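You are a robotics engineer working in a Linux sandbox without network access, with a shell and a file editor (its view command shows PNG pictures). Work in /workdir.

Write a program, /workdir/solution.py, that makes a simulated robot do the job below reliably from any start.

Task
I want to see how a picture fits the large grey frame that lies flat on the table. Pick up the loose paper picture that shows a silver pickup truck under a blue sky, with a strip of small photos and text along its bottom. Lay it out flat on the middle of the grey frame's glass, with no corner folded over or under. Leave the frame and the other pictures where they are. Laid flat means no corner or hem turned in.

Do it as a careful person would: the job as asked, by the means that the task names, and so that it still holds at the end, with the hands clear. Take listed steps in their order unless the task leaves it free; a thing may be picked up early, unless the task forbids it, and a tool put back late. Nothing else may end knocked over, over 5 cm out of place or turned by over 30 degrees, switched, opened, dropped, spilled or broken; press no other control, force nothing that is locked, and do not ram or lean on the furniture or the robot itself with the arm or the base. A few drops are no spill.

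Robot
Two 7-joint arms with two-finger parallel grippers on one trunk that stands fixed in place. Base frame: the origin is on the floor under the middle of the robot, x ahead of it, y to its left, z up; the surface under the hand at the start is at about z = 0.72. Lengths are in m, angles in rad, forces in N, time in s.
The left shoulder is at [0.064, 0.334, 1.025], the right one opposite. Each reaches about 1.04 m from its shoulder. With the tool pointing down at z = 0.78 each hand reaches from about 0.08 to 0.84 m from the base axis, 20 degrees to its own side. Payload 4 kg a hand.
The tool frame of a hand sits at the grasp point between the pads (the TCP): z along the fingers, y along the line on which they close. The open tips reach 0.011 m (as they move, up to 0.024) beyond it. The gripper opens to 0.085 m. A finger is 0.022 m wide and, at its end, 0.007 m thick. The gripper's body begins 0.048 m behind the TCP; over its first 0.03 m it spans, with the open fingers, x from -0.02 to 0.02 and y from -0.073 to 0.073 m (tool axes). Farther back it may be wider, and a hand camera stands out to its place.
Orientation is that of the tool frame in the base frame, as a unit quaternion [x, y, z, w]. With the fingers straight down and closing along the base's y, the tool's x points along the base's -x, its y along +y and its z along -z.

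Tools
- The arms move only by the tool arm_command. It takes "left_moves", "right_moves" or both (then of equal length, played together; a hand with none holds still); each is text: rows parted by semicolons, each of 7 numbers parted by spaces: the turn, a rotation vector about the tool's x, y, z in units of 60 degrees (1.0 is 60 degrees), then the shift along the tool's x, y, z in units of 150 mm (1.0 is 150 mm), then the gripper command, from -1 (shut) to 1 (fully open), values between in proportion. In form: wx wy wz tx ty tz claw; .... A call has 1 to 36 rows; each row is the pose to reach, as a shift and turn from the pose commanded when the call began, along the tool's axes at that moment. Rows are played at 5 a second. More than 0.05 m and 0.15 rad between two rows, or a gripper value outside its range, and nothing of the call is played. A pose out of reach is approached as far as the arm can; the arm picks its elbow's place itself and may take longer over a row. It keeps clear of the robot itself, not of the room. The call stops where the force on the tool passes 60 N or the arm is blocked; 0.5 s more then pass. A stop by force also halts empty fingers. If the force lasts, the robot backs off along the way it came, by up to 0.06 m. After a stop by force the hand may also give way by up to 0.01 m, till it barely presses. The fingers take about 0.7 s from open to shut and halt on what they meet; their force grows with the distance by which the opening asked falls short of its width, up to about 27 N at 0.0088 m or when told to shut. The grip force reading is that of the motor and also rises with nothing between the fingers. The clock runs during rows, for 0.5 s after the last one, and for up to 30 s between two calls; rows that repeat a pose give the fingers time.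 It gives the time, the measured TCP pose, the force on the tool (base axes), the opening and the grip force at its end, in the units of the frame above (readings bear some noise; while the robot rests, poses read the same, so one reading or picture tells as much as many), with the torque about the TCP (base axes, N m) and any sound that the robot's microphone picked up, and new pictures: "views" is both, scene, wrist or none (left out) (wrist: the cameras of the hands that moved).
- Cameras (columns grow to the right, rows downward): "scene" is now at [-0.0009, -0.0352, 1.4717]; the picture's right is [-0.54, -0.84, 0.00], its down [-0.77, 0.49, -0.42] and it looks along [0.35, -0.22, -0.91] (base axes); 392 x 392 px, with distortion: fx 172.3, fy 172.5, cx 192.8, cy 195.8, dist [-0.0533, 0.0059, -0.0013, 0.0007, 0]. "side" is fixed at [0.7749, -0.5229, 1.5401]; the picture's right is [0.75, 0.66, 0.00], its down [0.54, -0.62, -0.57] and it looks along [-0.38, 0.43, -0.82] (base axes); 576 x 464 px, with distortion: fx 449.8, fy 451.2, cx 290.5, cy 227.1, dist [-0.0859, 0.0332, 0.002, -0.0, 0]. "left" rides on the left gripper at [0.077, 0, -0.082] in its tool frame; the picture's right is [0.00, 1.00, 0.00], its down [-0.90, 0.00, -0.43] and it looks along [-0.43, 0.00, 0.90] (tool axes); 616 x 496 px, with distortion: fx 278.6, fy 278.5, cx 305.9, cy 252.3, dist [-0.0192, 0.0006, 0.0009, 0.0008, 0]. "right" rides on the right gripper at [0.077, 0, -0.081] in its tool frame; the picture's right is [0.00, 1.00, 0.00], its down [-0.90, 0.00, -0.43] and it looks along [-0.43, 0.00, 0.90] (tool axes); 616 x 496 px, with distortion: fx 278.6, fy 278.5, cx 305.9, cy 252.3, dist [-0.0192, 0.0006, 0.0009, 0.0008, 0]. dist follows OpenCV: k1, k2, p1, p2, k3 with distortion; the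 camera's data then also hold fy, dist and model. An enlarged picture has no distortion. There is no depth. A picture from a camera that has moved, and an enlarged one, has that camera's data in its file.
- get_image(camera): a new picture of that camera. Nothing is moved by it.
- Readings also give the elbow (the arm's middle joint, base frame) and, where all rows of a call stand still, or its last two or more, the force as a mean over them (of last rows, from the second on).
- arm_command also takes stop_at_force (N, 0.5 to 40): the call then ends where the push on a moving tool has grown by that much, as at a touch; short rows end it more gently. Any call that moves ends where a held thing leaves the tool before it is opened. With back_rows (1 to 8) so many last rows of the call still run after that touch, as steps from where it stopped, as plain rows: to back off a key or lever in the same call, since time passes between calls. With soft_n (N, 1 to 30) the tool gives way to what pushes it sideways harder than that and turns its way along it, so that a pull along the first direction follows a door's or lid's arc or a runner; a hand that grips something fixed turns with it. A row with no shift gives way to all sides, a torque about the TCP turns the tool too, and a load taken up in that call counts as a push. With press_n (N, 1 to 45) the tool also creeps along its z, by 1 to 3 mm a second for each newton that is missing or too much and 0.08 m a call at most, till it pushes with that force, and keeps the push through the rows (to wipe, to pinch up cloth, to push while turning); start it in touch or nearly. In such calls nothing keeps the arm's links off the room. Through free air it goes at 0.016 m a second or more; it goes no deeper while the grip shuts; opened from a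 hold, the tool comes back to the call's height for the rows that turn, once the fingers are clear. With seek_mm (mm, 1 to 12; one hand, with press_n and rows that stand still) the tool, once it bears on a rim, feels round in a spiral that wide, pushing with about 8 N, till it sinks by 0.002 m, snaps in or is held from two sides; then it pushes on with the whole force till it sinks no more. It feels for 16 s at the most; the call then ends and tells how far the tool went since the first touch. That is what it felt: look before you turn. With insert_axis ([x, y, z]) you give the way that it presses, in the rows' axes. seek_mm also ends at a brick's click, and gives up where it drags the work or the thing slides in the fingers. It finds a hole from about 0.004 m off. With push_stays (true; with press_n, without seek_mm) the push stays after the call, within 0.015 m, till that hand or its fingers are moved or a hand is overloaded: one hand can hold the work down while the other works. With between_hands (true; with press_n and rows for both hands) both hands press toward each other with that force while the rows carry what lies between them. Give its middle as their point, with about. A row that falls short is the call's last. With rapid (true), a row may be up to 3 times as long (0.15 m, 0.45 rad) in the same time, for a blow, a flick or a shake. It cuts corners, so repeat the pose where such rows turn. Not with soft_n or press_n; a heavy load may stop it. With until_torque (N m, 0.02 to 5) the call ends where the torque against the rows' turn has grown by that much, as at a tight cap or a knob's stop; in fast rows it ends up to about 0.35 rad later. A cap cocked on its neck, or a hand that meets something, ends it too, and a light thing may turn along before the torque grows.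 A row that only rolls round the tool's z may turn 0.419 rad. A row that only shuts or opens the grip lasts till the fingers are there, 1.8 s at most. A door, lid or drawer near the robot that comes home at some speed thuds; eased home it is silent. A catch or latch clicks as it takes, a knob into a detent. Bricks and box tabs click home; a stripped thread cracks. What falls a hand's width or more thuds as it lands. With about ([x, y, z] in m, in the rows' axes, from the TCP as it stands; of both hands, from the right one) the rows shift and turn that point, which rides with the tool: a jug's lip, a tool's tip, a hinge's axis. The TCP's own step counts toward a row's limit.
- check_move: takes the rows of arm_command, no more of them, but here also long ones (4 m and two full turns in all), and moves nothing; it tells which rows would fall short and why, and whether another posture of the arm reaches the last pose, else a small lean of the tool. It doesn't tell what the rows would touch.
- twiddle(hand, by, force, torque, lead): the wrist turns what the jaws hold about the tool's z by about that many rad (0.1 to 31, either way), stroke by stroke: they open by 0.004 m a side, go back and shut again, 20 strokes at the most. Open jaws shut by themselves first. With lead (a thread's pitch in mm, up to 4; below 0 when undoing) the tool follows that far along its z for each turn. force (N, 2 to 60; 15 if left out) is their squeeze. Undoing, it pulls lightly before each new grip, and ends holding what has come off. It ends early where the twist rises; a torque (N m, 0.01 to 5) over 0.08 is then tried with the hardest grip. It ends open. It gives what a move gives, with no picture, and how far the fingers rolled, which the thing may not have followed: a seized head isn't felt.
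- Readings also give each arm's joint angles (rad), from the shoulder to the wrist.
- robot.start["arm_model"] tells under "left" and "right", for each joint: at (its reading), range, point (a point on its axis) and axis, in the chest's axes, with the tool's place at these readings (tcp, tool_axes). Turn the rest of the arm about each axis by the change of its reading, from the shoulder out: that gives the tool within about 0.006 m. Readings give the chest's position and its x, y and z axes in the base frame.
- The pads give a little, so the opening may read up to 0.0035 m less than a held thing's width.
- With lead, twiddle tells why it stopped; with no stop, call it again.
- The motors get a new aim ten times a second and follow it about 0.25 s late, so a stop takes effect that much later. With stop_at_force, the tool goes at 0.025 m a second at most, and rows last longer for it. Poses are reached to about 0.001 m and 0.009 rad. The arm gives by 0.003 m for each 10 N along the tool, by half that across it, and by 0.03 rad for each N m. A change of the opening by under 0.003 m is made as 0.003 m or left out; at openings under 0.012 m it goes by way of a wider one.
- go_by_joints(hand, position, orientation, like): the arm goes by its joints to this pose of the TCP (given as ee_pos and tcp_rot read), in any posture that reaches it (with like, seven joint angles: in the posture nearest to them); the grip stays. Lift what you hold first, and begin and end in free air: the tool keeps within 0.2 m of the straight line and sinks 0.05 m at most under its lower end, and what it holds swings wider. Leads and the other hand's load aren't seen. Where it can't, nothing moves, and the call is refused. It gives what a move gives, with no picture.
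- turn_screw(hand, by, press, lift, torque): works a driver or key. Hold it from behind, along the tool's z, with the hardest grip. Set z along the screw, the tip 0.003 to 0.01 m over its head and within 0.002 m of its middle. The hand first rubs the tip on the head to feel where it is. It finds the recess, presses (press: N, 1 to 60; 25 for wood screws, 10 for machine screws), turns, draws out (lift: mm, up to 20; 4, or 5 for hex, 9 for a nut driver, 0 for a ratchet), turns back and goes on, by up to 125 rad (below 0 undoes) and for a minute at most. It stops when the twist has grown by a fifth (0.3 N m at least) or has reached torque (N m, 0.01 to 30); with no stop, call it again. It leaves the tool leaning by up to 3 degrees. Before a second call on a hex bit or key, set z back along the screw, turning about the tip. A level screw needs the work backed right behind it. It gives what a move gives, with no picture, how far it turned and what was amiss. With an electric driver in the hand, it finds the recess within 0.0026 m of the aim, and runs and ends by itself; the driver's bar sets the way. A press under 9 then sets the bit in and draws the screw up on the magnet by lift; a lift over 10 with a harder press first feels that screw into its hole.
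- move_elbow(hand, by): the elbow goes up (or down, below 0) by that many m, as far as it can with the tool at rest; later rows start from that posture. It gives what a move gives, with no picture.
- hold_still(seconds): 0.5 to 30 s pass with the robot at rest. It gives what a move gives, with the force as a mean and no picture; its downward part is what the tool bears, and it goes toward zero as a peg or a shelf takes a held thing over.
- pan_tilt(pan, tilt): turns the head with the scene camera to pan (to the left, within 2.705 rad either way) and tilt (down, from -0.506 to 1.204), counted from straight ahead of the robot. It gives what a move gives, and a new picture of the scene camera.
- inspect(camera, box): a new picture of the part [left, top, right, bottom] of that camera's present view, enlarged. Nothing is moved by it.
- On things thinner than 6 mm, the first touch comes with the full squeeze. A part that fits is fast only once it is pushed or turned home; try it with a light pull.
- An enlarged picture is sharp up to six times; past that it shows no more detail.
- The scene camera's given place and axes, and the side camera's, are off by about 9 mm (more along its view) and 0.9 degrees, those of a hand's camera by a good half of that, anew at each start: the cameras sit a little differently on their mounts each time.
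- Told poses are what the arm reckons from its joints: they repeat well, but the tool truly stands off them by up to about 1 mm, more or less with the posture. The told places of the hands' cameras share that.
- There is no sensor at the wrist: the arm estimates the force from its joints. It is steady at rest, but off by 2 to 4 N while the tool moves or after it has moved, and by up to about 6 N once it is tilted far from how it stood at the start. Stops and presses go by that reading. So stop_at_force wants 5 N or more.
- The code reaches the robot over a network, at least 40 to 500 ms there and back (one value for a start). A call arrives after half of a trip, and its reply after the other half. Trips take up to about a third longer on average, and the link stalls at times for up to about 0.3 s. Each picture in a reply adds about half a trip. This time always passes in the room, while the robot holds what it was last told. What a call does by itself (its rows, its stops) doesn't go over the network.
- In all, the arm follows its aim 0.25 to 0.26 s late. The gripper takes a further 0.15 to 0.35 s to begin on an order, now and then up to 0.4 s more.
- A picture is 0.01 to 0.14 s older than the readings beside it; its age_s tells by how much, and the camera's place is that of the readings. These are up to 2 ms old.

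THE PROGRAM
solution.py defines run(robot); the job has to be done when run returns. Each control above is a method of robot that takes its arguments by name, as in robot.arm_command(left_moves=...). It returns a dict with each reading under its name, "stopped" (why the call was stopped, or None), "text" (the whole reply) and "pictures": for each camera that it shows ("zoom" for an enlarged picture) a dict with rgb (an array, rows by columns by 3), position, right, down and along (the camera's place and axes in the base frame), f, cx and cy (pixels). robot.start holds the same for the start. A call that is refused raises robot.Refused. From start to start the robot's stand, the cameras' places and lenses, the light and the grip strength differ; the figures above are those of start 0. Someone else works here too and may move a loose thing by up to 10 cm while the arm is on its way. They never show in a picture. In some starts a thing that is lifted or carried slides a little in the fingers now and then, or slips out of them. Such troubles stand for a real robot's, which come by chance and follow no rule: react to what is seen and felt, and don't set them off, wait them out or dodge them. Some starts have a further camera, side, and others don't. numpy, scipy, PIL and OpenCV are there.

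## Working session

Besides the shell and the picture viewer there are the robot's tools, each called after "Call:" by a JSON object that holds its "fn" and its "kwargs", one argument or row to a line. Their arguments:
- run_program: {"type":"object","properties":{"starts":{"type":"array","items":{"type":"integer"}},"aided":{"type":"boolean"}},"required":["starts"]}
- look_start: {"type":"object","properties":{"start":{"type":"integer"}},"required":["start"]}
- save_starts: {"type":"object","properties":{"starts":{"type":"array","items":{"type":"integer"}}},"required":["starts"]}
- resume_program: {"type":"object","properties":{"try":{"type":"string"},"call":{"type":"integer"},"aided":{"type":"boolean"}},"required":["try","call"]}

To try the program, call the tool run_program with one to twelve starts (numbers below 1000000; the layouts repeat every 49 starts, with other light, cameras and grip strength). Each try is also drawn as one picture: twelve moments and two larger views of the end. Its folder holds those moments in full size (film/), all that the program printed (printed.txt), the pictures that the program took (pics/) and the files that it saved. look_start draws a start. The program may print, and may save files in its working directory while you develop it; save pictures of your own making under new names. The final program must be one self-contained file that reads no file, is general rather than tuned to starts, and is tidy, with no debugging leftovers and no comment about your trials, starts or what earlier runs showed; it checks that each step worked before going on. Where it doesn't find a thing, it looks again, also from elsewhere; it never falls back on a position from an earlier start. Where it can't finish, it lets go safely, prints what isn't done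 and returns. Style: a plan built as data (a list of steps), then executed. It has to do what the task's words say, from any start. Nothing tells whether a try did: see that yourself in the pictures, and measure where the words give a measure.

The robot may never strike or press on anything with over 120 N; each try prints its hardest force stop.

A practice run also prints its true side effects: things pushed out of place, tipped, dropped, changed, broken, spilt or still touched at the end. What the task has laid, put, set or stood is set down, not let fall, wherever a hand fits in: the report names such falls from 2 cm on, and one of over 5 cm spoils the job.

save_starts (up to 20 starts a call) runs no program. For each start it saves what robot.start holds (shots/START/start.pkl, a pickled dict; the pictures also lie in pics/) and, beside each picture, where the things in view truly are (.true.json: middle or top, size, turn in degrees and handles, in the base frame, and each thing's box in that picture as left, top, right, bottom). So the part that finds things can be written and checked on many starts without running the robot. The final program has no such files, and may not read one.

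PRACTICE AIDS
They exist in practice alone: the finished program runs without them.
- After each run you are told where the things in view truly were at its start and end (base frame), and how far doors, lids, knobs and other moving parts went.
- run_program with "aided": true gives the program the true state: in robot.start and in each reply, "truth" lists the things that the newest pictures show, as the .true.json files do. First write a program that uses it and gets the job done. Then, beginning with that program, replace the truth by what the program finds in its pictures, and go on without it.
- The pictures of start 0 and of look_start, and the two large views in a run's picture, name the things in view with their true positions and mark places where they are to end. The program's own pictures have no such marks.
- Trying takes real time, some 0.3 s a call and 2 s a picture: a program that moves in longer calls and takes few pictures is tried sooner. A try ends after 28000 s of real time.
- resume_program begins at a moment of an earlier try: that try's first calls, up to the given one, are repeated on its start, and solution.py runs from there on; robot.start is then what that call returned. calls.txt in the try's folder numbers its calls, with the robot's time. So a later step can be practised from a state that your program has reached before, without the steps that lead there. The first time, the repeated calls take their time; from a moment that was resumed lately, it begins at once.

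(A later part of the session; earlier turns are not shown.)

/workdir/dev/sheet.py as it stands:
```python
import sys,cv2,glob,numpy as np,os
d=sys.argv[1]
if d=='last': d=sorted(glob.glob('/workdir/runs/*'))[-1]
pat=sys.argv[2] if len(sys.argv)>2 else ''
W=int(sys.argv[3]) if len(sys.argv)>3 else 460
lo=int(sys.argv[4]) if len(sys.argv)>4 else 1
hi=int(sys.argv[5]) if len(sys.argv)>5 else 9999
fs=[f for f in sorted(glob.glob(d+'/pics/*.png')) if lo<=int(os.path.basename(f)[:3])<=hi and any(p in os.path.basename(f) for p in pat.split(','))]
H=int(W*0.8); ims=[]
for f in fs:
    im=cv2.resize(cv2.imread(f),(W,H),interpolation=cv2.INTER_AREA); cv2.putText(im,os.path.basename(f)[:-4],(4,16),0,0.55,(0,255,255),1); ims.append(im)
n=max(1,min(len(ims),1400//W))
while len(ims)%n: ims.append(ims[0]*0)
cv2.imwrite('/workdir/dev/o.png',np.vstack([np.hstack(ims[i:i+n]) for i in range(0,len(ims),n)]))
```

Call:
{"fn": "run_program", "kwargs": {
  "starts": [3,4,5,6,7,8]
}}

```text
start 3: the program ran to its end; ended at 218 s after 85 calls; force stops 0; side effects: silver print is still touched; picture: runs/012_start3/film.png
truly, at the start (base frame, m): silver pickup picture middle [0.48, -0.45, 0.72], its own corners [[0.372, -0.569, 0.72], [0.566, -0.586, 0.72], [0.588, -0.332, 0.72], [0.394, -0.315, 0.72]], 100% lying open; grey frame recess top [0.755, -0.1, 0.728], turned 93.0 degrees; purple brochure page middle [0.785, 0.212, 0.72], its own corners [[0.636, 0.118, 0.72], [0.926, 0.106, 0.72], [0.934, 0.305, 0.72], [0.645, 0.318, 0.721]], 100% lying open; large picture frame middle [0.755, -0.1, 0.727], turned 93.0 degrees; grey frame glass middle [0.755, -0.1, 0.727], turned 93.0 degrees; black pickup picture middle [0.796, 0.207, 0.721], its own corners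 [[0.648, 0.102, 0.72], [0.945, 0.102, 0.72], [0.945, 0.312, 0.72], [0.648, 0.312, 0.721]], 100% lying open; spotted backing board middle [0.755, -0.1, 0.724], turned 93.0 degrees; rag middle [0.745, -0.56, 0.722], its own corners [[0.654, -0.457, 0.721], [0.635, -0.487, 0.723], [0.851, -0.496, 0.724], [0.862, -0.49, 0.721]], 50% lying open
truly, at the end (base frame, m): silver pickup picture middle [0.443, -0.641, 0.854], its own corners [[0.414, -0.756, 0.945], [0.505, -0.769, 0.785], [0.452, -0.54, 0.762], [0.4, -0.504, 0.921]], 27% lying open; grey frame recess top [0.349, -0.537, 0.739], turned 86.0 degrees; large picture frame middle [0.349, -0.537, 0.739], turned 86.0 degrees; grey frame glass middle [0.349, -0.537, 0.738], turned 86.0 degrees; spotted backing board middle [0.35, -0.537, 0.736], turned 86.0 degrees; purple brochure page middle [0.785, 0.212, 0.72], its own corners [[0.636, 0.118, 0.72], [0.926, 0.106, 0.72], [0.934, 0.305, 0.72], [0.645, 0.318, 0.721]], 100% lying open; black pickup picture middle [0.796, 0.207, 0.721], its own corners [[0.648, 0.102, 0.72], [0.945, 0.102, 0.72], [0.945, 0.312, 0.72], [0.648, 0.312, 0.721]], 100% lying open; rag middle [0.745, -0.56, 0.722], its own corners [[0.654, -0.457, 0.721], [0.635, -0.487, 0.723], [0.851, -0.496, 0.724], [0.862, -0.49, 0.721]], 50% lying open
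truly, parts that move: white frame strut turns from 0 (shut) to 38 (open) degrees: 38.4 at the start, 38.4 to 38.4 on the way, 38.4 at the end
carry it to the frame: the frame does not keep still
slide it over the edge: the right arm was stopped in row 4 (right hand): the held thing left the tool; the commanded pose is now the measured one
take it by its faces: the picture no longer lies ready at the edge
take it by its faces: the picture no longer lies ready at the edge
carry it to the frame: the frame is not to be seen
Not done: carry it to the frame, lay it on the glass, let go, centre it, clear the hands

start 4: the program ran to its end; ended at 181 s after 87 calls; force stops 0; side effects: grey frame was pushed out of place; silver print is still touched; picture: runs/012_start4/film.png
truly, at the start (base frame, m): silver pickup picture middle [0.43, -0.4, 0.72], its own corners [[0.322, -0.519, 0.72], [0.516, -0.536, 0.72], [0.538, -0.282, 0.72], [0.344, -0.265, 0.72]], 100% lying open; grey frame recess top [0.705, -0.05, 0.728], turned 93.0 degrees; large picture frame middle [0.705, -0.05, 0.727], turned 93.0 degrees; grey frame glass middle [0.705, -0.05, 0.727], turned 93.0 degrees; rag middle [0.695, -0.51, 0.722], its own corners [[0.604, -0.407, 0.721], [0.585, -0.437, 0.723], [0.801, -0.446, 0.724], [0.812, -0.44, 0.721]], 50% lying open; spotted backing board middle [0.705, -0.05, 0.724], turned 93.0 degrees; purple brochure page middle [0.735, 0.262, 0.72], its own corners [[0.586, 0.168, 0.72], [0.876, 0.156, 0.72], [0.884, 0.355, 0.72], [0.595, 0.368, 0.721]], 100% lying open; black pickup picture middle [0.746, 0.257, 0.721], its own corners [[0.598, 0.152, 0.72], [0.895, 0.152, 0.72], [0.895, 0.362, 0.72], [0.598, 0.362, 0.721]],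 100% lying open
truly, at the end (base frame, m): silver pickup picture middle [0.299, -0.622, 0.733], its own corners [[0.213, -0.757, 0.729], [0.407, -0.739, 0.742], [0.384, -0.486, 0.728], [0.19, -0.504, 0.74]], 100% lying open; grey frame recess top [0.34, -0.505, 0.728], turned 100.0 degrees; spotted backing board middle [0.341, -0.507, 0.724], turned 100.0 degrees; grey frame glass middle [0.341, -0.507, 0.727], turned 100.0 degrees; large picture frame middle [0.34, -0.505, 0.727], turned 100.0 degrees; purple brochure page middle [0.735, 0.262, 0.72], its own corners [[0.586, 0.168, 0.72], [0.876, 0.156, 0.72], [0.884, 0.355, 0.72], [0.595, 0.368, 0.721]], 100% lying open; black pickup picture middle [0.746, 0.257, 0.721], its own corners [[0.598, 0.152, 0.72], [0.895, 0.152, 0.72], [0.895, 0.362, 0.72], [0.598, 0.362, 0.721]], 100% lying open; rag middle [0.695, -0.51, 0.722], its own corners [[0.604, -0.407, 0.721], [0.585, -0.437, 0.723], [0.801, -0.446, 0.724], [0.812, -0.44, 0.721]], 50% lying open
truly, parts that move: white frame strut turns from 0 (shut) to 38 (open) degrees: 38.4 at the start, 38.4 to 38.4 on the way, 38.4 at the end
carry it to the frame: the frame does not keep still
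slide it over the edge: the right arm was stopped in row 4 (right hand): the held thing left the tool; the commanded pose is now the measured one
slide it over the edge: the picture is no longer under the fingers
slide it over the edge: the picture is no longer under the fingers
slide it over the edge: the picture is no longer under the fingers
Not done: slide it over the edge, take it by its faces, lift it, carry it to the frame, lay it on the glass, let go, centre it, clear the hands

start 5: the program ran to its end; ended at 162 s after 81 calls; force stops 0; side effects: grey frame was pushed out of place; silver print is still touched; picture: runs/012_start5/film.png
truly, at the start (base frame, m): silver pickup picture middle [0.43, -0.45, 0.72], its own corners [[0.322, -0.569, 0.72], [0.516, -0.586, 0.72], [0.538, -0.332, 0.72], [0.344, -0.315, 0.72]], 100% lying open; grey frame recess top [0.705, -0.1, 0.728], turned 93.0 degrees; rag middle [0.695, -0.56, 0.722], its own corners [[0.604, -0.457, 0.721], [0.585, -0.487, 0.723], [0.801, -0.496, 0.724], [0.812, -0.49, 0.721]], 50% lying open; large picture frame middle [0.705, -0.1, 0.727], turned 93.0 degrees; grey frame glass middle [0.705, -0.1, 0.727], turned 93.0 degrees; spotted backing board middle [0.705, -0.1, 0.724], turned 93.0 degrees; purple brochure page middle [0.735, 0.212, 0.72], its own corners [[0.586, 0.118, 0.72], [0.876, 0.106, 0.72], [0.884, 0.305, 0.72], [0.595, 0.318, 0.721]], 100% lying open; black pickup picture middle [0.746, 0.207, 0.721], its own corners [[0.598, 0.102, 0.72], [0.895, 0.102, 0.72], [0.895, 0.312, 0.72], [0.598, 0.312, 0.721]], 100% lying open
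truly, at the end (base frame, m): silver pickup picture middle [0.298, -0.57, 0.737], its own corners [[0.206, -0.696, 0.745], [0.394, -0.661, 0.728], [0.396, -0.451, 0.749], [0.204, -0.447, 0.737]], 90% lying open; grey frame recess top [0.344, -0.522, 0.728], turned 100.0 degrees; large picture frame middle [0.344, -0.522, 0.727], turned 100.0 degrees; grey frame glass middle [0.344, -0.522, 0.727], turned 100.0 degrees; spotted backing board middle [0.344, -0.522, 0.724], turned 100.0 degrees; purple brochure page middle [0.735, 0.212, 0.72], its own corners [[0.586, 0.118, 0.72], [0.876, 0.106, 0.72], [0.884, 0.305, 0.72], [0.595, 0.318, 0.721]], 100% lying open; black pickup picture middle [0.746, 0.207, 0.721], its own corners [[0.598, 0.102, 0.72], [0.895, 0.102, 0.72], [0.895, 0.312, 0.72], [0.598, 0.312, 0.721]], 100% lying open; rag middle [0.695, -0.56, 0.722], its own corners [[0.604, -0.457, 0.721], [0.585, -0.487, 0.723], [0.801, -0.496, 0.724], [0.812, -0.49, 0.721]], 50% lying open
truly, parts that move: white frame strut turns from 0 (shut) to 38 (open) degrees: 38.4 at the start, 38.4 to 38.4 on the way, 38.4 at the end
carry it to the frame: the frame does not keep still
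slide it over the edge: the picture is no longer under the fingers
slide it over the edge: the picture is no longer under the fingers
slide it over the edge: the picture is no longer under the fingers
slide it over the edge: the picture is no longer under the fingers
Not done: slide it over the edge, take it by its faces, lift it, carry it to the frame, lay it on the glass, let go, centre it, clear the hands

start 6: the program ran to its end; ended at 107 s after 46 calls; force stops 0; side effects: none; picture: runs/012_start6/film.png
truly, at the start (base frame, m): silver pickup picture middle [0.38, -0.45, 0.72], its own corners [[0.272, -0.569, 0.72], [0.466, -0.586, 0.72], [0.488, -0.331, 0.72], [0.294, -0.314, 0.72]], 100% lying open; grey frame recess top [0.655, -0.1, 0.728], turned 93.0 degrees; large picture frame middle [0.655, -0.1, 0.727], turned 93.0 degrees; grey frame glass middle [0.655, -0.1, 0.727], turned 93.0 degrees; spotted backing board middle [0.655, -0.1, 0.724], turned 93.0 degrees; rag middle [0.645, -0.56, 0.722], its own corners [[0.554, -0.457, 0.721], [0.535, -0.486, 0.723], [0.751, -0.495, 0.724], [0.762, -0.49, 0.721]], 50% lying open; purple brochure page middle [0.685, 0.212, 0.72], its own corners [[0.536, 0.118, 0.72], [0.825, 0.106, 0.72], [0.834, 0.306, 0.72], [0.545, 0.318, 0.721]], 100% lying open; black pickup picture middle [0.696, 0.207, 0.721], its own corners [[0.548, 0.102, 0.72], [0.844, 0.102, 0.72], [0.844, 0.312, 0.72], [0.547, 0.312, 0.721]], 100% lying open
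truly, at the end (base frame, m): silver pickup picture middle [0.653, -0.101, 0.728], its own corners [[0.563, -0.233, 0.731], [0.757, -0.223, 0.728], [0.744, 0.032, 0.728], [0.549, 0.021, 0.731]], 100% lying open; grey frame recess top [0.655, -0.1, 0.728], turned 93.0 degrees; purple brochure page middle [0.685, 0.212, 0.72], its own corners [[0.536, 0.118, 0.72], [0.825, 0.106, 0.72], [0.834, 0.306, 0.72], [0.545, 0.318, 0.721]], 100% lying open; black pickup picture middle [0.696, 0.207, 0.721], its own corners [[0.548, 0.102, 0.72], [0.844, 0.102, 0.72], [0.844, 0.312, 0.72], [0.547, 0.312, 0.721]], 100% lying open; large picture frame middle [0.655, -0.1, 0.727], turned 93.0 degrees; grey frame glass middle [0.655, -0.1, 0.727], turned 93.0 degrees; spotted backing board middle [0.655, -0.1, 0.724], turned 93.0 degrees; rag middle [0.645, -0.56, 0.722], its own corners [[0.554, -0.457, 0.721], [0.535, -0.486, 0.723], [0.751, -0.495, 0.724], [0.762, -0.49, 0.721]], 50% lying open; picture frame middle [0.887, -0.374, 0.834], turned -98.0 degrees; white frame pane middle [0.891, -0.375, 0.831], turned -98.0 degrees; two pickups picture middle [0.892, -0.375, 0.831], its own corners [[0.862, -0.286, 0.73], [0.837, -0.451, 0.73], [0.922, -0.464, 0.932], [0.947, -0.299, 0.932]], 41% lying open
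truly, parts that move: white frame strut turns from 0 (shut) to 38 (open) degrees: 38.4 at the start, 38.4 to 38.4 on the way, 38.4 at the end
Done: the picture lies flat on the middle of the glass.

start 7: the program ran to its end; ended at 108 s after 48 calls; force stops 0; side effects: none; picture: runs/012_start7/film.png
truly, at the start (base frame, m): silver pickup picture middle [0.43, -0.5, 0.72], its own corners [[0.322, -0.619, 0.72], [0.516, -0.636, 0.72], [0.538, -0.381, 0.72], [0.344, -0.364, 0.72]], 100% lying open; grey frame recess top [0.705, -0.15, 0.728], turned 93.0 degrees; rag middle [0.695, -0.61, 0.722], its own corners [[0.604, -0.507, 0.721], [0.585, -0.536, 0.723], [0.801, -0.545, 0.724], [0.812, -0.54, 0.721]], 50% lying open; picture frame middle [0.937, -0.424, 0.834], turned -98.0 degrees; white frame pane middle [0.941, -0.425, 0.831], turned -98.0 degrees; two pickups picture middle [0.942, -0.425, 0.831], its own corners [[0.912, -0.336, 0.73], [0.887, -0.501, 0.73], [0.972, -0.514, 0.932], [0.997, -0.349, 0.932]], 41% lying open; large picture frame middle [0.705, -0.15, 0.727], turned 93.0 degrees; grey frame glass middle [0.705, -0.15, 0.727], turned 93.0 degrees
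truly, at the end (base frame, m): silver pickup picture middle [0.708, -0.15, 0.728], its own corners [[0.616, -0.282, 0.728], [0.811, -0.273, 0.728], [0.8, -0.018, 0.728], [0.605, -0.027, 0.728]], 100% lying open; grey frame recess top [0.705, -0.15, 0.728], turned 93.0 degrees; purple brochure page middle [0.735, 0.162, 0.72], its own corners [[0.586, 0.068, 0.72], [0.875, 0.056, 0.72], [0.884, 0.256, 0.72], [0.595, 0.268, 0.721]], 100% lying open; black pickup picture middle [0.746, 0.157, 0.721], its own corners [[0.598, 0.052, 0.72], [0.894, 0.052, 0.72], [0.894, 0.262, 0.72], [0.597, 0.262, 0.721]], 100% lying open; large picture frame middle [0.705, -0.15, 0.727], turned 93.0 degrees; grey frame glass middle [0.705, -0.15, 0.727], turned 93.0 degrees; spotted backing board middle [0.705, -0.15, 0.724], turned 93.0 degrees
truly, parts that move: white frame strut turns from 0 (shut) to 38 (open) degrees: 38.4 at the start, 38.4 to 38.4 on the way, 38.4 at the end
Done: the picture lies flat on the middle of the glass.

start 8: the program ran to its end; ended at 238 s after 82 calls; force stops 0; side effects: none; picture: runs/012_start8/film.png
truly, at the start (base frame, m): silver pickup picture middle [0.38, -0.5, 0.72], its own corners [[0.272, -0.619, 0.72], [0.466, -0.636, 0.72], [0.488, -0.382, 0.72], [0.294, -0.365, 0.72]], 100% lying open; grey frame recess top [0.655, -0.15, 0.728], turned 93.0 degrees; rag middle [0.645, -0.61, 0.722], its own corners [[0.554, -0.507, 0.721], [0.535, -0.537, 0.723], [0.751, -0.546, 0.724], [0.762, -0.54, 0.721]], 50% lying open; large picture frame middle [0.655, -0.15, 0.727], turned 93.0 degrees; grey frame glass middle [0.655, -0.15, 0.727], turned 93.0 degrees; spotted backing board middle [0.655, -0.15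, 0.724], turned 93.0 degrees
truly, at the end (base frame, m): silver pickup picture middle [0.253, -0.621, 0.733], its own corners [[0.154, -0.746, 0.728], [0.348, -0.749, 0.739], [0.352, -0.495, 0.728], [0.158, -0.492, 0.738]], 100% lying open; grey frame recess top [0.299, -0.522, 0.728], turned 98.0 degrees; large picture frame middle [0.299, -0.522, 0.727], turned 98.0 degrees; grey frame glass middle [0.299, -0.522, 0.727], turned 98.0 degrees; spotted backing board middle [0.299, -0.522, 0.724], turned 98.0 degrees; purple brochure page middle [0.685, 0.162, 0.72], its own corners [[0.536, 0.068, 0.72], [0.826, 0.056, 0.72], [0.834, 0.255, 0.72], [0.545, 0.268, 0.721]], 100% lying open; black pickup picture middle [0.696, 0.157, 0.721], its own corners [[0.548, 0.052, 0.72], [0.845, 0.052, 0.72], [0.845, 0.262, 0.72], [0.548, 0.262, 0.721]], 100% lying open
truly, parts that move: white frame strut turns from 0 (shut) to 38 (open) degrees: 38.4 at the start, 38.4 to 38.4 on the way, 38.4 at the end
carry it to the frame: the frame does not keep still
take it by its faces: the picture no longer lies ready at the edge
take it by its faces: the picture no longer lies ready at the edge
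take it by its faces: the right arm cannot change its posture: it found no way there; nothing moved
take it by its faces: the picture no longer lies ready at the edge
Not done: take it by its faces, lift it, carry it to the frame, lay it on the glass, let go, centre it, clear the hands
```

View /workdir/runs/012_start8/film.png

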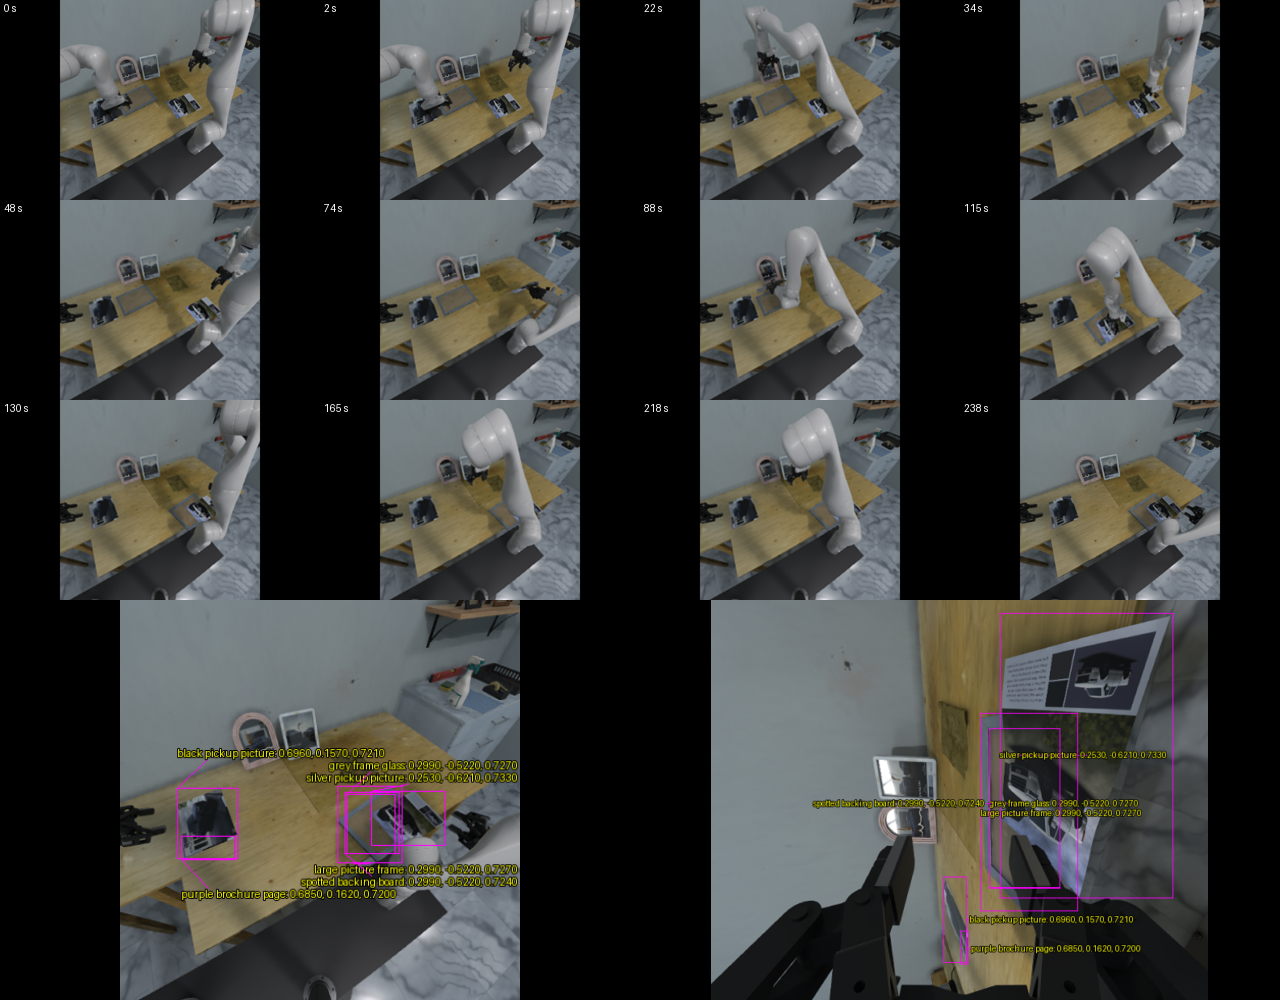

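```bash
cd /workdir/runs && ls 012_start8 012_start8/film && cut -c1-220 012_start8/log.txt | head -90
```

```text
012_start8:
calls.txt
film
film.png
log.txt
pics
printed.txt
solution.py

012_start8/film:
00_0s.png
01_2s.png
02_22s.png
03_34s.png
04_48s.png
05_74s.png
06_88s.png
07_115s.png
08_130s.png
09_165s.png
10_218s.png
11_238s.png
       spot (R(0.3748 -0.5088 88.00 0.2550 0.1950), 0.8563)
== find the picture t 0.0
       spot (R(0.6463 -0.1563 -88.00 0.3250 0.2360), 0.8065)
== find the frame t 0.0
    > left 19 {} t 7.5 [0.5246, 0.2203, 0.9898] err 0.0007 F [0.1, -1.2, -0.6] w 0.0851 q [-0.22, 0.49, 0.16, 1.93, -1.18, 1.22, 2.35] 
== aim the left camera at the frame t 7.5
    > right 12 {} t 10.6 [0.3847, -0.4794, 0.9038] err 0.0009 F [0.2, -0.5, -0.3] w 0.0851 q [-0.35, 0.31, 0.17, 2.01, -0.14, 0.84, -1.31] 
    > right 12 {} t 14.1 [0.4137, -0.5895, 0.8623] err 0.0013 F [-0.7, 0.1, -0.4] w 0.0851 q [-0.34, 0.52, 0.46, 1.87, -0.38, 0.79, -2.13] 
    > right 6 {} t 16.5 [0.3846, -0.4686, 1.0038] err 0.0009 F [0.1, -1.6, -1.6] w 0.0851 q [0.04, 0.12, 0.52, 1.89, -0.1, 1.09, -2.62] 
       spot (R(0.3815 -0.4975 88.00 0.2550 0.1950), 0.8847)
       calibrate [-0.005, 0.0003, 0.0028, 0.0064, 0.0083, 0.013]
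       outline R(0.3800 -0.5004 85.02 0.2566 0.1943)
== learn the picture t 16.5
    > right 12 {} t 21.7 [0.6487, -0.1548, 1.0505] err 0.0024 F [-0.2, -0.1, -1.1] w 0.0851 q [0.37, 0.75, 0.26, 0.75, -0.2, 1.61, -2.78] 
       spot (R(0.6585 -0.1505 -88.00 0.3250 0.2360), 0.8365)
       outline R(0.6558 -0.1509 -87.07 0.3220 0.2342)
       spot (R(0.6480 -0.1431 -88.00 0.3250 0.2360), 0.9074)
       outline R(0.6479 -0.1473 -87.23 0.3149 0.2321)
== measure the frame t 21.7
    > right 17 {} t 28.2 [0.3649, -0.6586, 0.9834] err 0.0021 F [0.7, -1.3, -0.6] w 0.0851 q [-0.4, 0.55, 0.52, 1.41, -0.07, 1.41, -2.25] 
       table_edge R(0.2011 -0.6600 -90.01 0.0000 0.0000)
== find the table's edge t 28.2
    > right 5 {} t 31.0 [0.3851, -0.5014, 1.0038] err 0.0018 F [-0.4, -0.5, -2.0] w 0.0851 q [-0.12, 0.14, 0.46, 1.87, -0.11, 1.08, -2.53] 
       find R(0.3798 -0.5006 85.01 0.2566 0.1943)
== locate the picture t 31.0
    > right 5 {} t 33.7 [0.379, -0.4999, 0.8305] err 0.0012 F [-0.6, -2.3, 0.2] w 0.0851 q [-0.21, 0.48, 0.39, 2.1, -0.31, 0.61, -2.33] 
    > right 2 {} t 35.0 [0.3795, -0.5011, 0.7532] err 0.0006 F [0.3, -0.6, -1.1] w 0.0851 q [-0.31, 0.66, 0.25, 2.14, -0.4, 0.38, -2.26] 
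    > right 11 {'stop_at_force': 6} t 37.3 [0.3798, -0.5008, 0.7312] err 0.0180 F [0.4, -2.4, 0.1] w 0.0851 q [-0.35, 0.72, 0.2, 2.15, -0.43, 0.31, -2.22] stopped in row 8 (right hand): the force on the tool changed by a
      TEXT time: 37.3 | left_ee_pos: [0.5243, 0.2205, 0.99] | left_tcp_rot: [0.715, -0.518, 0.38, 0.276] | left_contact_force: [-1.2, -0.9, -0.8] | left_moment: [0.21, -0.17, -0.02] | left_grip_width: 0.0851 | left_gripp
       find R(0.3804 -0.4998 85.03 0.2566 0.1943)
    > right 22 {'press_n': 5} t 42.9 [0.2539, -0.6198, 0.7311] err 0.0007 F [1.7, -0.2, 3.5] w 0.0855 q [-0.91, 0.7, 0.11, 2.2, -0.31, 0.26, -1.77] 
    > right 4 {} t 44.4 [0.2531, -0.6193, 0.7589] err 0.0024 F [-1.4, 0.0, -1.7] w 0.0851 q [-0.87, 0.63, 0.16, 2.19, -0.29, 0.35, -1.78] 
       slide 0.7202
    > right 5 {} t 46.3 [0.253, -0.6191, 0.89] err 0.0002 F [0.7, -0.8, -1.4] w 0.0851 q [-0.72, 0.32, 0.34, 2.07, -0.15, 0.78, -1.91] 
    > right 4 {} t 47.8 [0.2584, -0.6199, 1.0054] err 0.0010 F [0.0, -1.4, 0.0] w 0.0851 q [-0.69, 0.12, 0.39, 1.88, -0.12, 1.11, -2.02] 
       find R(0.2532 -0.6191 89.06 0.2566 0.1943)
== slide it over the edge t 47.8
    > right 2 {} t 50.3 [0.2581, -0.6203, 1.0047] err 0.0009 F [-0.1, -1.7, -0.2] w 0.0525 q [-0.69, 0.12, 0.39, 1.88, -0.13, 1.11, -2.01] 
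       find R(0.2533 -0.6181 88.94 0.2566 0.1943)
    > right 7 {} t 63.5 [0.1024, -0.6167, 0.7299] err 0.0005 F [-2.1, -1.3, 0.1] w 0.0525 q [-2.14, 1.28, 0.2, 1.96, 2.13, -1.34, -1.38] 
    > right 13 {'stop_at_force': 12} t 66.8 [0.163, -0.6174, 0.7303] err 0.0005 F [-3.2, -2.6, 0.9] w 0.0521 q [-2.05, 1.29, 0.13, 2.06, 2.0, -1.24, -1.31] 
    > right 2 {} t 68.9 [0.1628, -0.6175, 0.7304] err 0.0002 F [-3.1, -2.6, 1.1] w 0.0013 q [-2.05, 1.29, 0.13, 2.06, 2.0, -1.24, -1.31] 
== take it by its faces t 68.9
    > right 21 {} t 73.8 [0.3151, -0.6383, 0.9251] err 0.0010 F [-1.3, -1.1, 0.9] w 0.0013 q [-1.78, 0.75, -0.1, 2.33, 1.71, -1.19, -1.65] 
== lift it t 73.8
       spot (R(0.6481 -0.1415 -88.00 0.3250 0.2360), 0.9095)
       outline R(0.6479 -0.1475 -87.18 0.3157 0.2321)
    > right 34 {} t 82.5 [0.63, -0.1511, 0.9279] err 0.0031 F [-1.2, -3.0, 0.0] w 0.0013 q [0.37, 0.76, -0.21, 2.28, -0.53, -1.23, -1.39] 
       spot (R(0.6481 -0.1415 -88.00 0.3250 0.2360), 0.8656)
       outline R(0.6582 -0.1463 -87.05 0.3140 0.2520)
    > right 1 {} t 85.0 [0.6416, -0.151, 0.9258] err 0.0007 F [-2.8, -1.3, 0.4] w 0.0013 q [0.36, 0.77, -0.2, 2.24, -0.52, -1.2, -1.37] 
       spot (R(0.6464 -0.1405 -88.00 0.3250 0.2360), 0.8424)
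       outline R(0.6481 -0.1468 -87.14 0.3136 0.2319)
    > right 1 {} t 86.8 [0.6311, -0.1516, 0.9253] err 0.0003 F [-0.7, -1.0, -0.4] w 0.0013 q [0.37, 0.76, -0.21, 2.28, -0.52, -1.22, -1.38] 
       spot (R(0.6484 -0.1411 -88.00 0.3250 0.2360), 0.8666)
       outline R(0.6574 -0.1465 -87.11 0.3141 0.2504)
    > right 1 {} t 88.5 [0.6403, -0.1516, 0.9245] err 0.0008 F [-2.9, -2.7, -1.6] w 0.0013 q [0.36, 0.77, -0.2, 2.25, -0.51, -1.21, -1.38] 
!! the frame does not keep still
== carry it to the frame t 88.5
    > right 2 {} t 90.4 [0.6402, -0.1515, 0.9245] err 0.0001 F [-2.9, -2.6, -1.6] w 0.0851 q [0.36, 0.77, -0.2, 2.25, -0.51, -1.21, -1.38] 
    > right 2 {} t 91.5 [0.6403, -0.1514, 0.9905] err 0.0005 F [-0.7, -0.9, 0.2] w 0.0851 q [0.35, 0.57, -0.21, 2.23, -0.59, -1.02, -1.27] 
    > right 6 {} t 101.0 [0.6437, -0.1493, 1.004] err 0.0010 F [-0.2, -1.0, -1.0] w 0.0851 q [0.64, 0.8, 0.86, 0.97, -0.61, 1.52, -2.54] 
       find R(0.6546 -0.1494 93.14 0.2566 0.1943)
== locate the picture t 101.0
    > right 5 {} t 103.6 [0.6552, -0.1484, 0.8315] err 0.0013 F [-0.1, -0.3, -0.2] w 0.0851 q [0.61, 1.01, 0.75, 1.11, -0.66, 1.24, -2.2] 
    > right 2 {} t 104.7 [0.6545, -0.1495, 0.7533] err 0.0003 F [-0.7, 0.9, -0.6] w 0.0851 q [0.6, 1.11, 0.7, 1.15, -0.7, 1.11, -2.17] 
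    > right 11 {'stop_at_force': 6} t 106.6 [0.6543, -0.1496, 0.7388] err 0.0255 F [-1.5, -1.1, -0.2] w 0.0851 q [0.59, 1.13, 0.69, 1.16, -0.71, 1.09, -2.17] stopped in row 6 (right hand): the force on the tool changed b
      TEXT time: 106.6 | left_ee_pos: [0.5243, 0.2205, 0.99] | left_tcp_rot: [0.715, -0.518, 0.38, 0.276] | left_contact_force: [0.2, -0.4, -0.2] | left_moment: [0.27, 0.13, -0.23] | left_grip_width: 0.0851 | left_grippe
       find R(0.6538 -0.1494 93.32 0.2566 0.1943)
    > right 85 {'press_n': 5} t 126.2 [0.2543, -0.6199, 0.7391] err 0.0011 F [2.5, 2.3, 3.5] w 0.0855 q [-0.72, 0.7, 0.36, 2.2, -0.72, 0.35, -0.67] 
    > right 4 {} t 127.9 [0.2528, -0.6208, 0.7665] err 0.0031 F [0.1, -0.5, -1.0] w 0.0851 q [-0.65, 0.64, 0.45, 2.2, -0.65, 0.44, -0.72] 
       slide 0.7278
    > right 5 {} t 129.7 [0.2516, -0.6217, 0.8905] err 0.0016 F [-1.0, -0.4, -1.6] w 0.0851 q [-0.42, 0.36, 0.74, 2.08, -0.33, 0.81, -1.0] 
    > right 8 {} t 132.1 [0.2576, -0.6199, 1.0048] err 0.0003 F [-0.6, -1.2, -1.9] w 0.0851 q [-0.18, 0.16, 1.0, 1.89, -0.23, 1.14, -1.88] 
       find R(0.2538 -0.6226 89.08 0.2566 0.1943)
== slide it over the edge t 132.1
    > right 2 {} t 134.6 [0.2575, -0.62, 1.0044] err 0.0004 F [-0.7, -1.2, -1.8] w 0.0525 q [-0.18, 0.17, 1.0, 1.89, -0.24, 1.14, -1.87] 
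       find R(0.2669 -0.6197 88.03 0.2566 0.1943)
!! the picture no longer lies ready at the edge
== take it by its faces t 145.9
    > right 2 {} t 148.1 [0.1029, -0.6201, 0.8986] err 0.0002 F [-1.4, -1.7, -0.1] w 0.0851 q [-2.09, 0.84, 0.28, 2.1, 2.25, -1.52, -1.61] 
    > right 3 {} t 149.6 [0.1039, -0.6197, 0.9897] err 0.0011 F [-1.7, -0.1, -1.3] w 0.0851 q [-2.07, 0.6, 0.3, 2.09, 2.3, -1.67, -1.81] 
    > right 12 {} t 169.2 [0.259, -0.6232, 1.0042] err 0.0015 F [-0.5, -0.6, -0.8] w 0.0851 q [0.0, 0.25, 1.28, 1.89, -0.34, 1.18, -1.74] 
       find R(0.2537 -0.6224 89.38 0.2566 0.1943)
== locate the picture t 169.2
== slide it over the edge t 169.2
    > right 2 {} t 171.5 [0.259, -0.6231, 1.0042] err 0.0001 F [-0.5, -0.6, -0.8] w 0.0525 q [0.0, 0.25, 1.28, 1.89, -0.34, 1.18, -1.74] 
       find R(0.2660 -0.6197 88.45 0.2566 0.1943)
!! the picture no longer lies ready at the edge
== take it by its faces t 184.8
```

```bash
cd /workdir && ls runs/012_start8/pics | grep left.png; python3 dev/sheet.py runs/012_start8 left 690 1 60; grep -A3 -B1 "spot (R(0.[67]" runs/012_start[34567]/log.txt | grep -v '>' | grep outline | cut -c1-120
```

```text
000_left.png
015_left.png
043_left.png
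046_left.png
048_left.png
050_left.png
runs/012_start3/log.txt-       outline R(0.7545 -0.1014 -87.12 0.3213 0.2329)
runs/012_start3/log.txt-       outline R(0.7574 -0.1067 -86.76 0.3253 0.2381)
runs/012_start3/log.txt-       outline R(0.7577 -0.1070 -86.65 0.3266 0.2385)
runs/012_start3/log.txt-       outline R(0.7663 -0.1057 -86.72 0.3245 0.2551)
runs/012_start3/log.txt-       outline R(0.7522 -0.1068 -86.63 0.3245 0.2268)
runs/012_start3/log.txt-       outline R(0.7587 -0.1065 -86.30 0.3247 0.2393)
runs/012_start4/log.txt-       outline R(0.7081 -0.0498 -87.19 0.3234 0.2351)
runs/012_start4/log.txt-       outline R(0.7060 -0.0482 -87.00 0.3146 0.2297)
runs/012_start4/log.txt-       outline R(0.7061 -0.0480 -86.97 0.3147 0.2297)
runs/012_start4/log.txt-       outline R(0.7161 -0.0476 -86.96 0.3145 0.2500)
runs/012_start4/log.txt-       outline R(0.7060 -0.0480 -86.92 0.3141 0.2297)
runs/012_start4/log.txt-       outline R(0.7170 -0.0475 -86.91 0.3146 0.2515)
runs/012_start5/log.txt-       outline R(0.7057 -0.0983 -86.96 0.3225 0.2342)
runs/012_start5/log.txt-       outline R(0.7057 -0.0971 -87.25 0.3158 0.2316)
runs/012_start5/log.txt-       outline R(0.7058 -0.0971 -87.19 0.3162 0.2315)
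runs/012_start5/log.txt-       outline R(0.7169 -0.0963 -87.28 0.3151 0.2531)
runs/012_start5/log.txt-       outline R(0.7059 -0.0968 -87.17 0.3150 0.2312)
runs/012_start5/log.txt-       outline R(0.7172 -0.0961 -87.27 0.3152 0.2540)
runs/012_start6/log.txt-       outline R(0.6552 -0.1003 -86.83 0.3225 0.2345)
runs/012_start6/log.txt-       outline R(0.6617 -0.1089 -86.99 0.3282 0.2418)
runs/012_start6/log.txt-       outline R(0.6617 -0.1092 -86.99 0.3287 0.2419)
runs/012_start6/log.txt-       outline R(0.6656 -0.1084 -87.01 0.3267 0.2489)
runs/012_start7/log.txt-       outline R(0.7054 -0.1499 -86.96 0.3228 0.2349)
runs/012_start7/log.txt-       outline R(0.7153 -0.1649 -86.60 0.3310 0.2397)
runs/012_start7/log.txt-       outline R(0.7153 -0.1651 -86.57 0.3316 0.2399)
runs/012_start7/log.txt-       outline R(0.7210 -0.1642 -86.72 0.3299 0.2507)
runs/012_start7/log.txt-       outline R(0.7246 -0.1640 -86.70 0.3299 0.2579)
```

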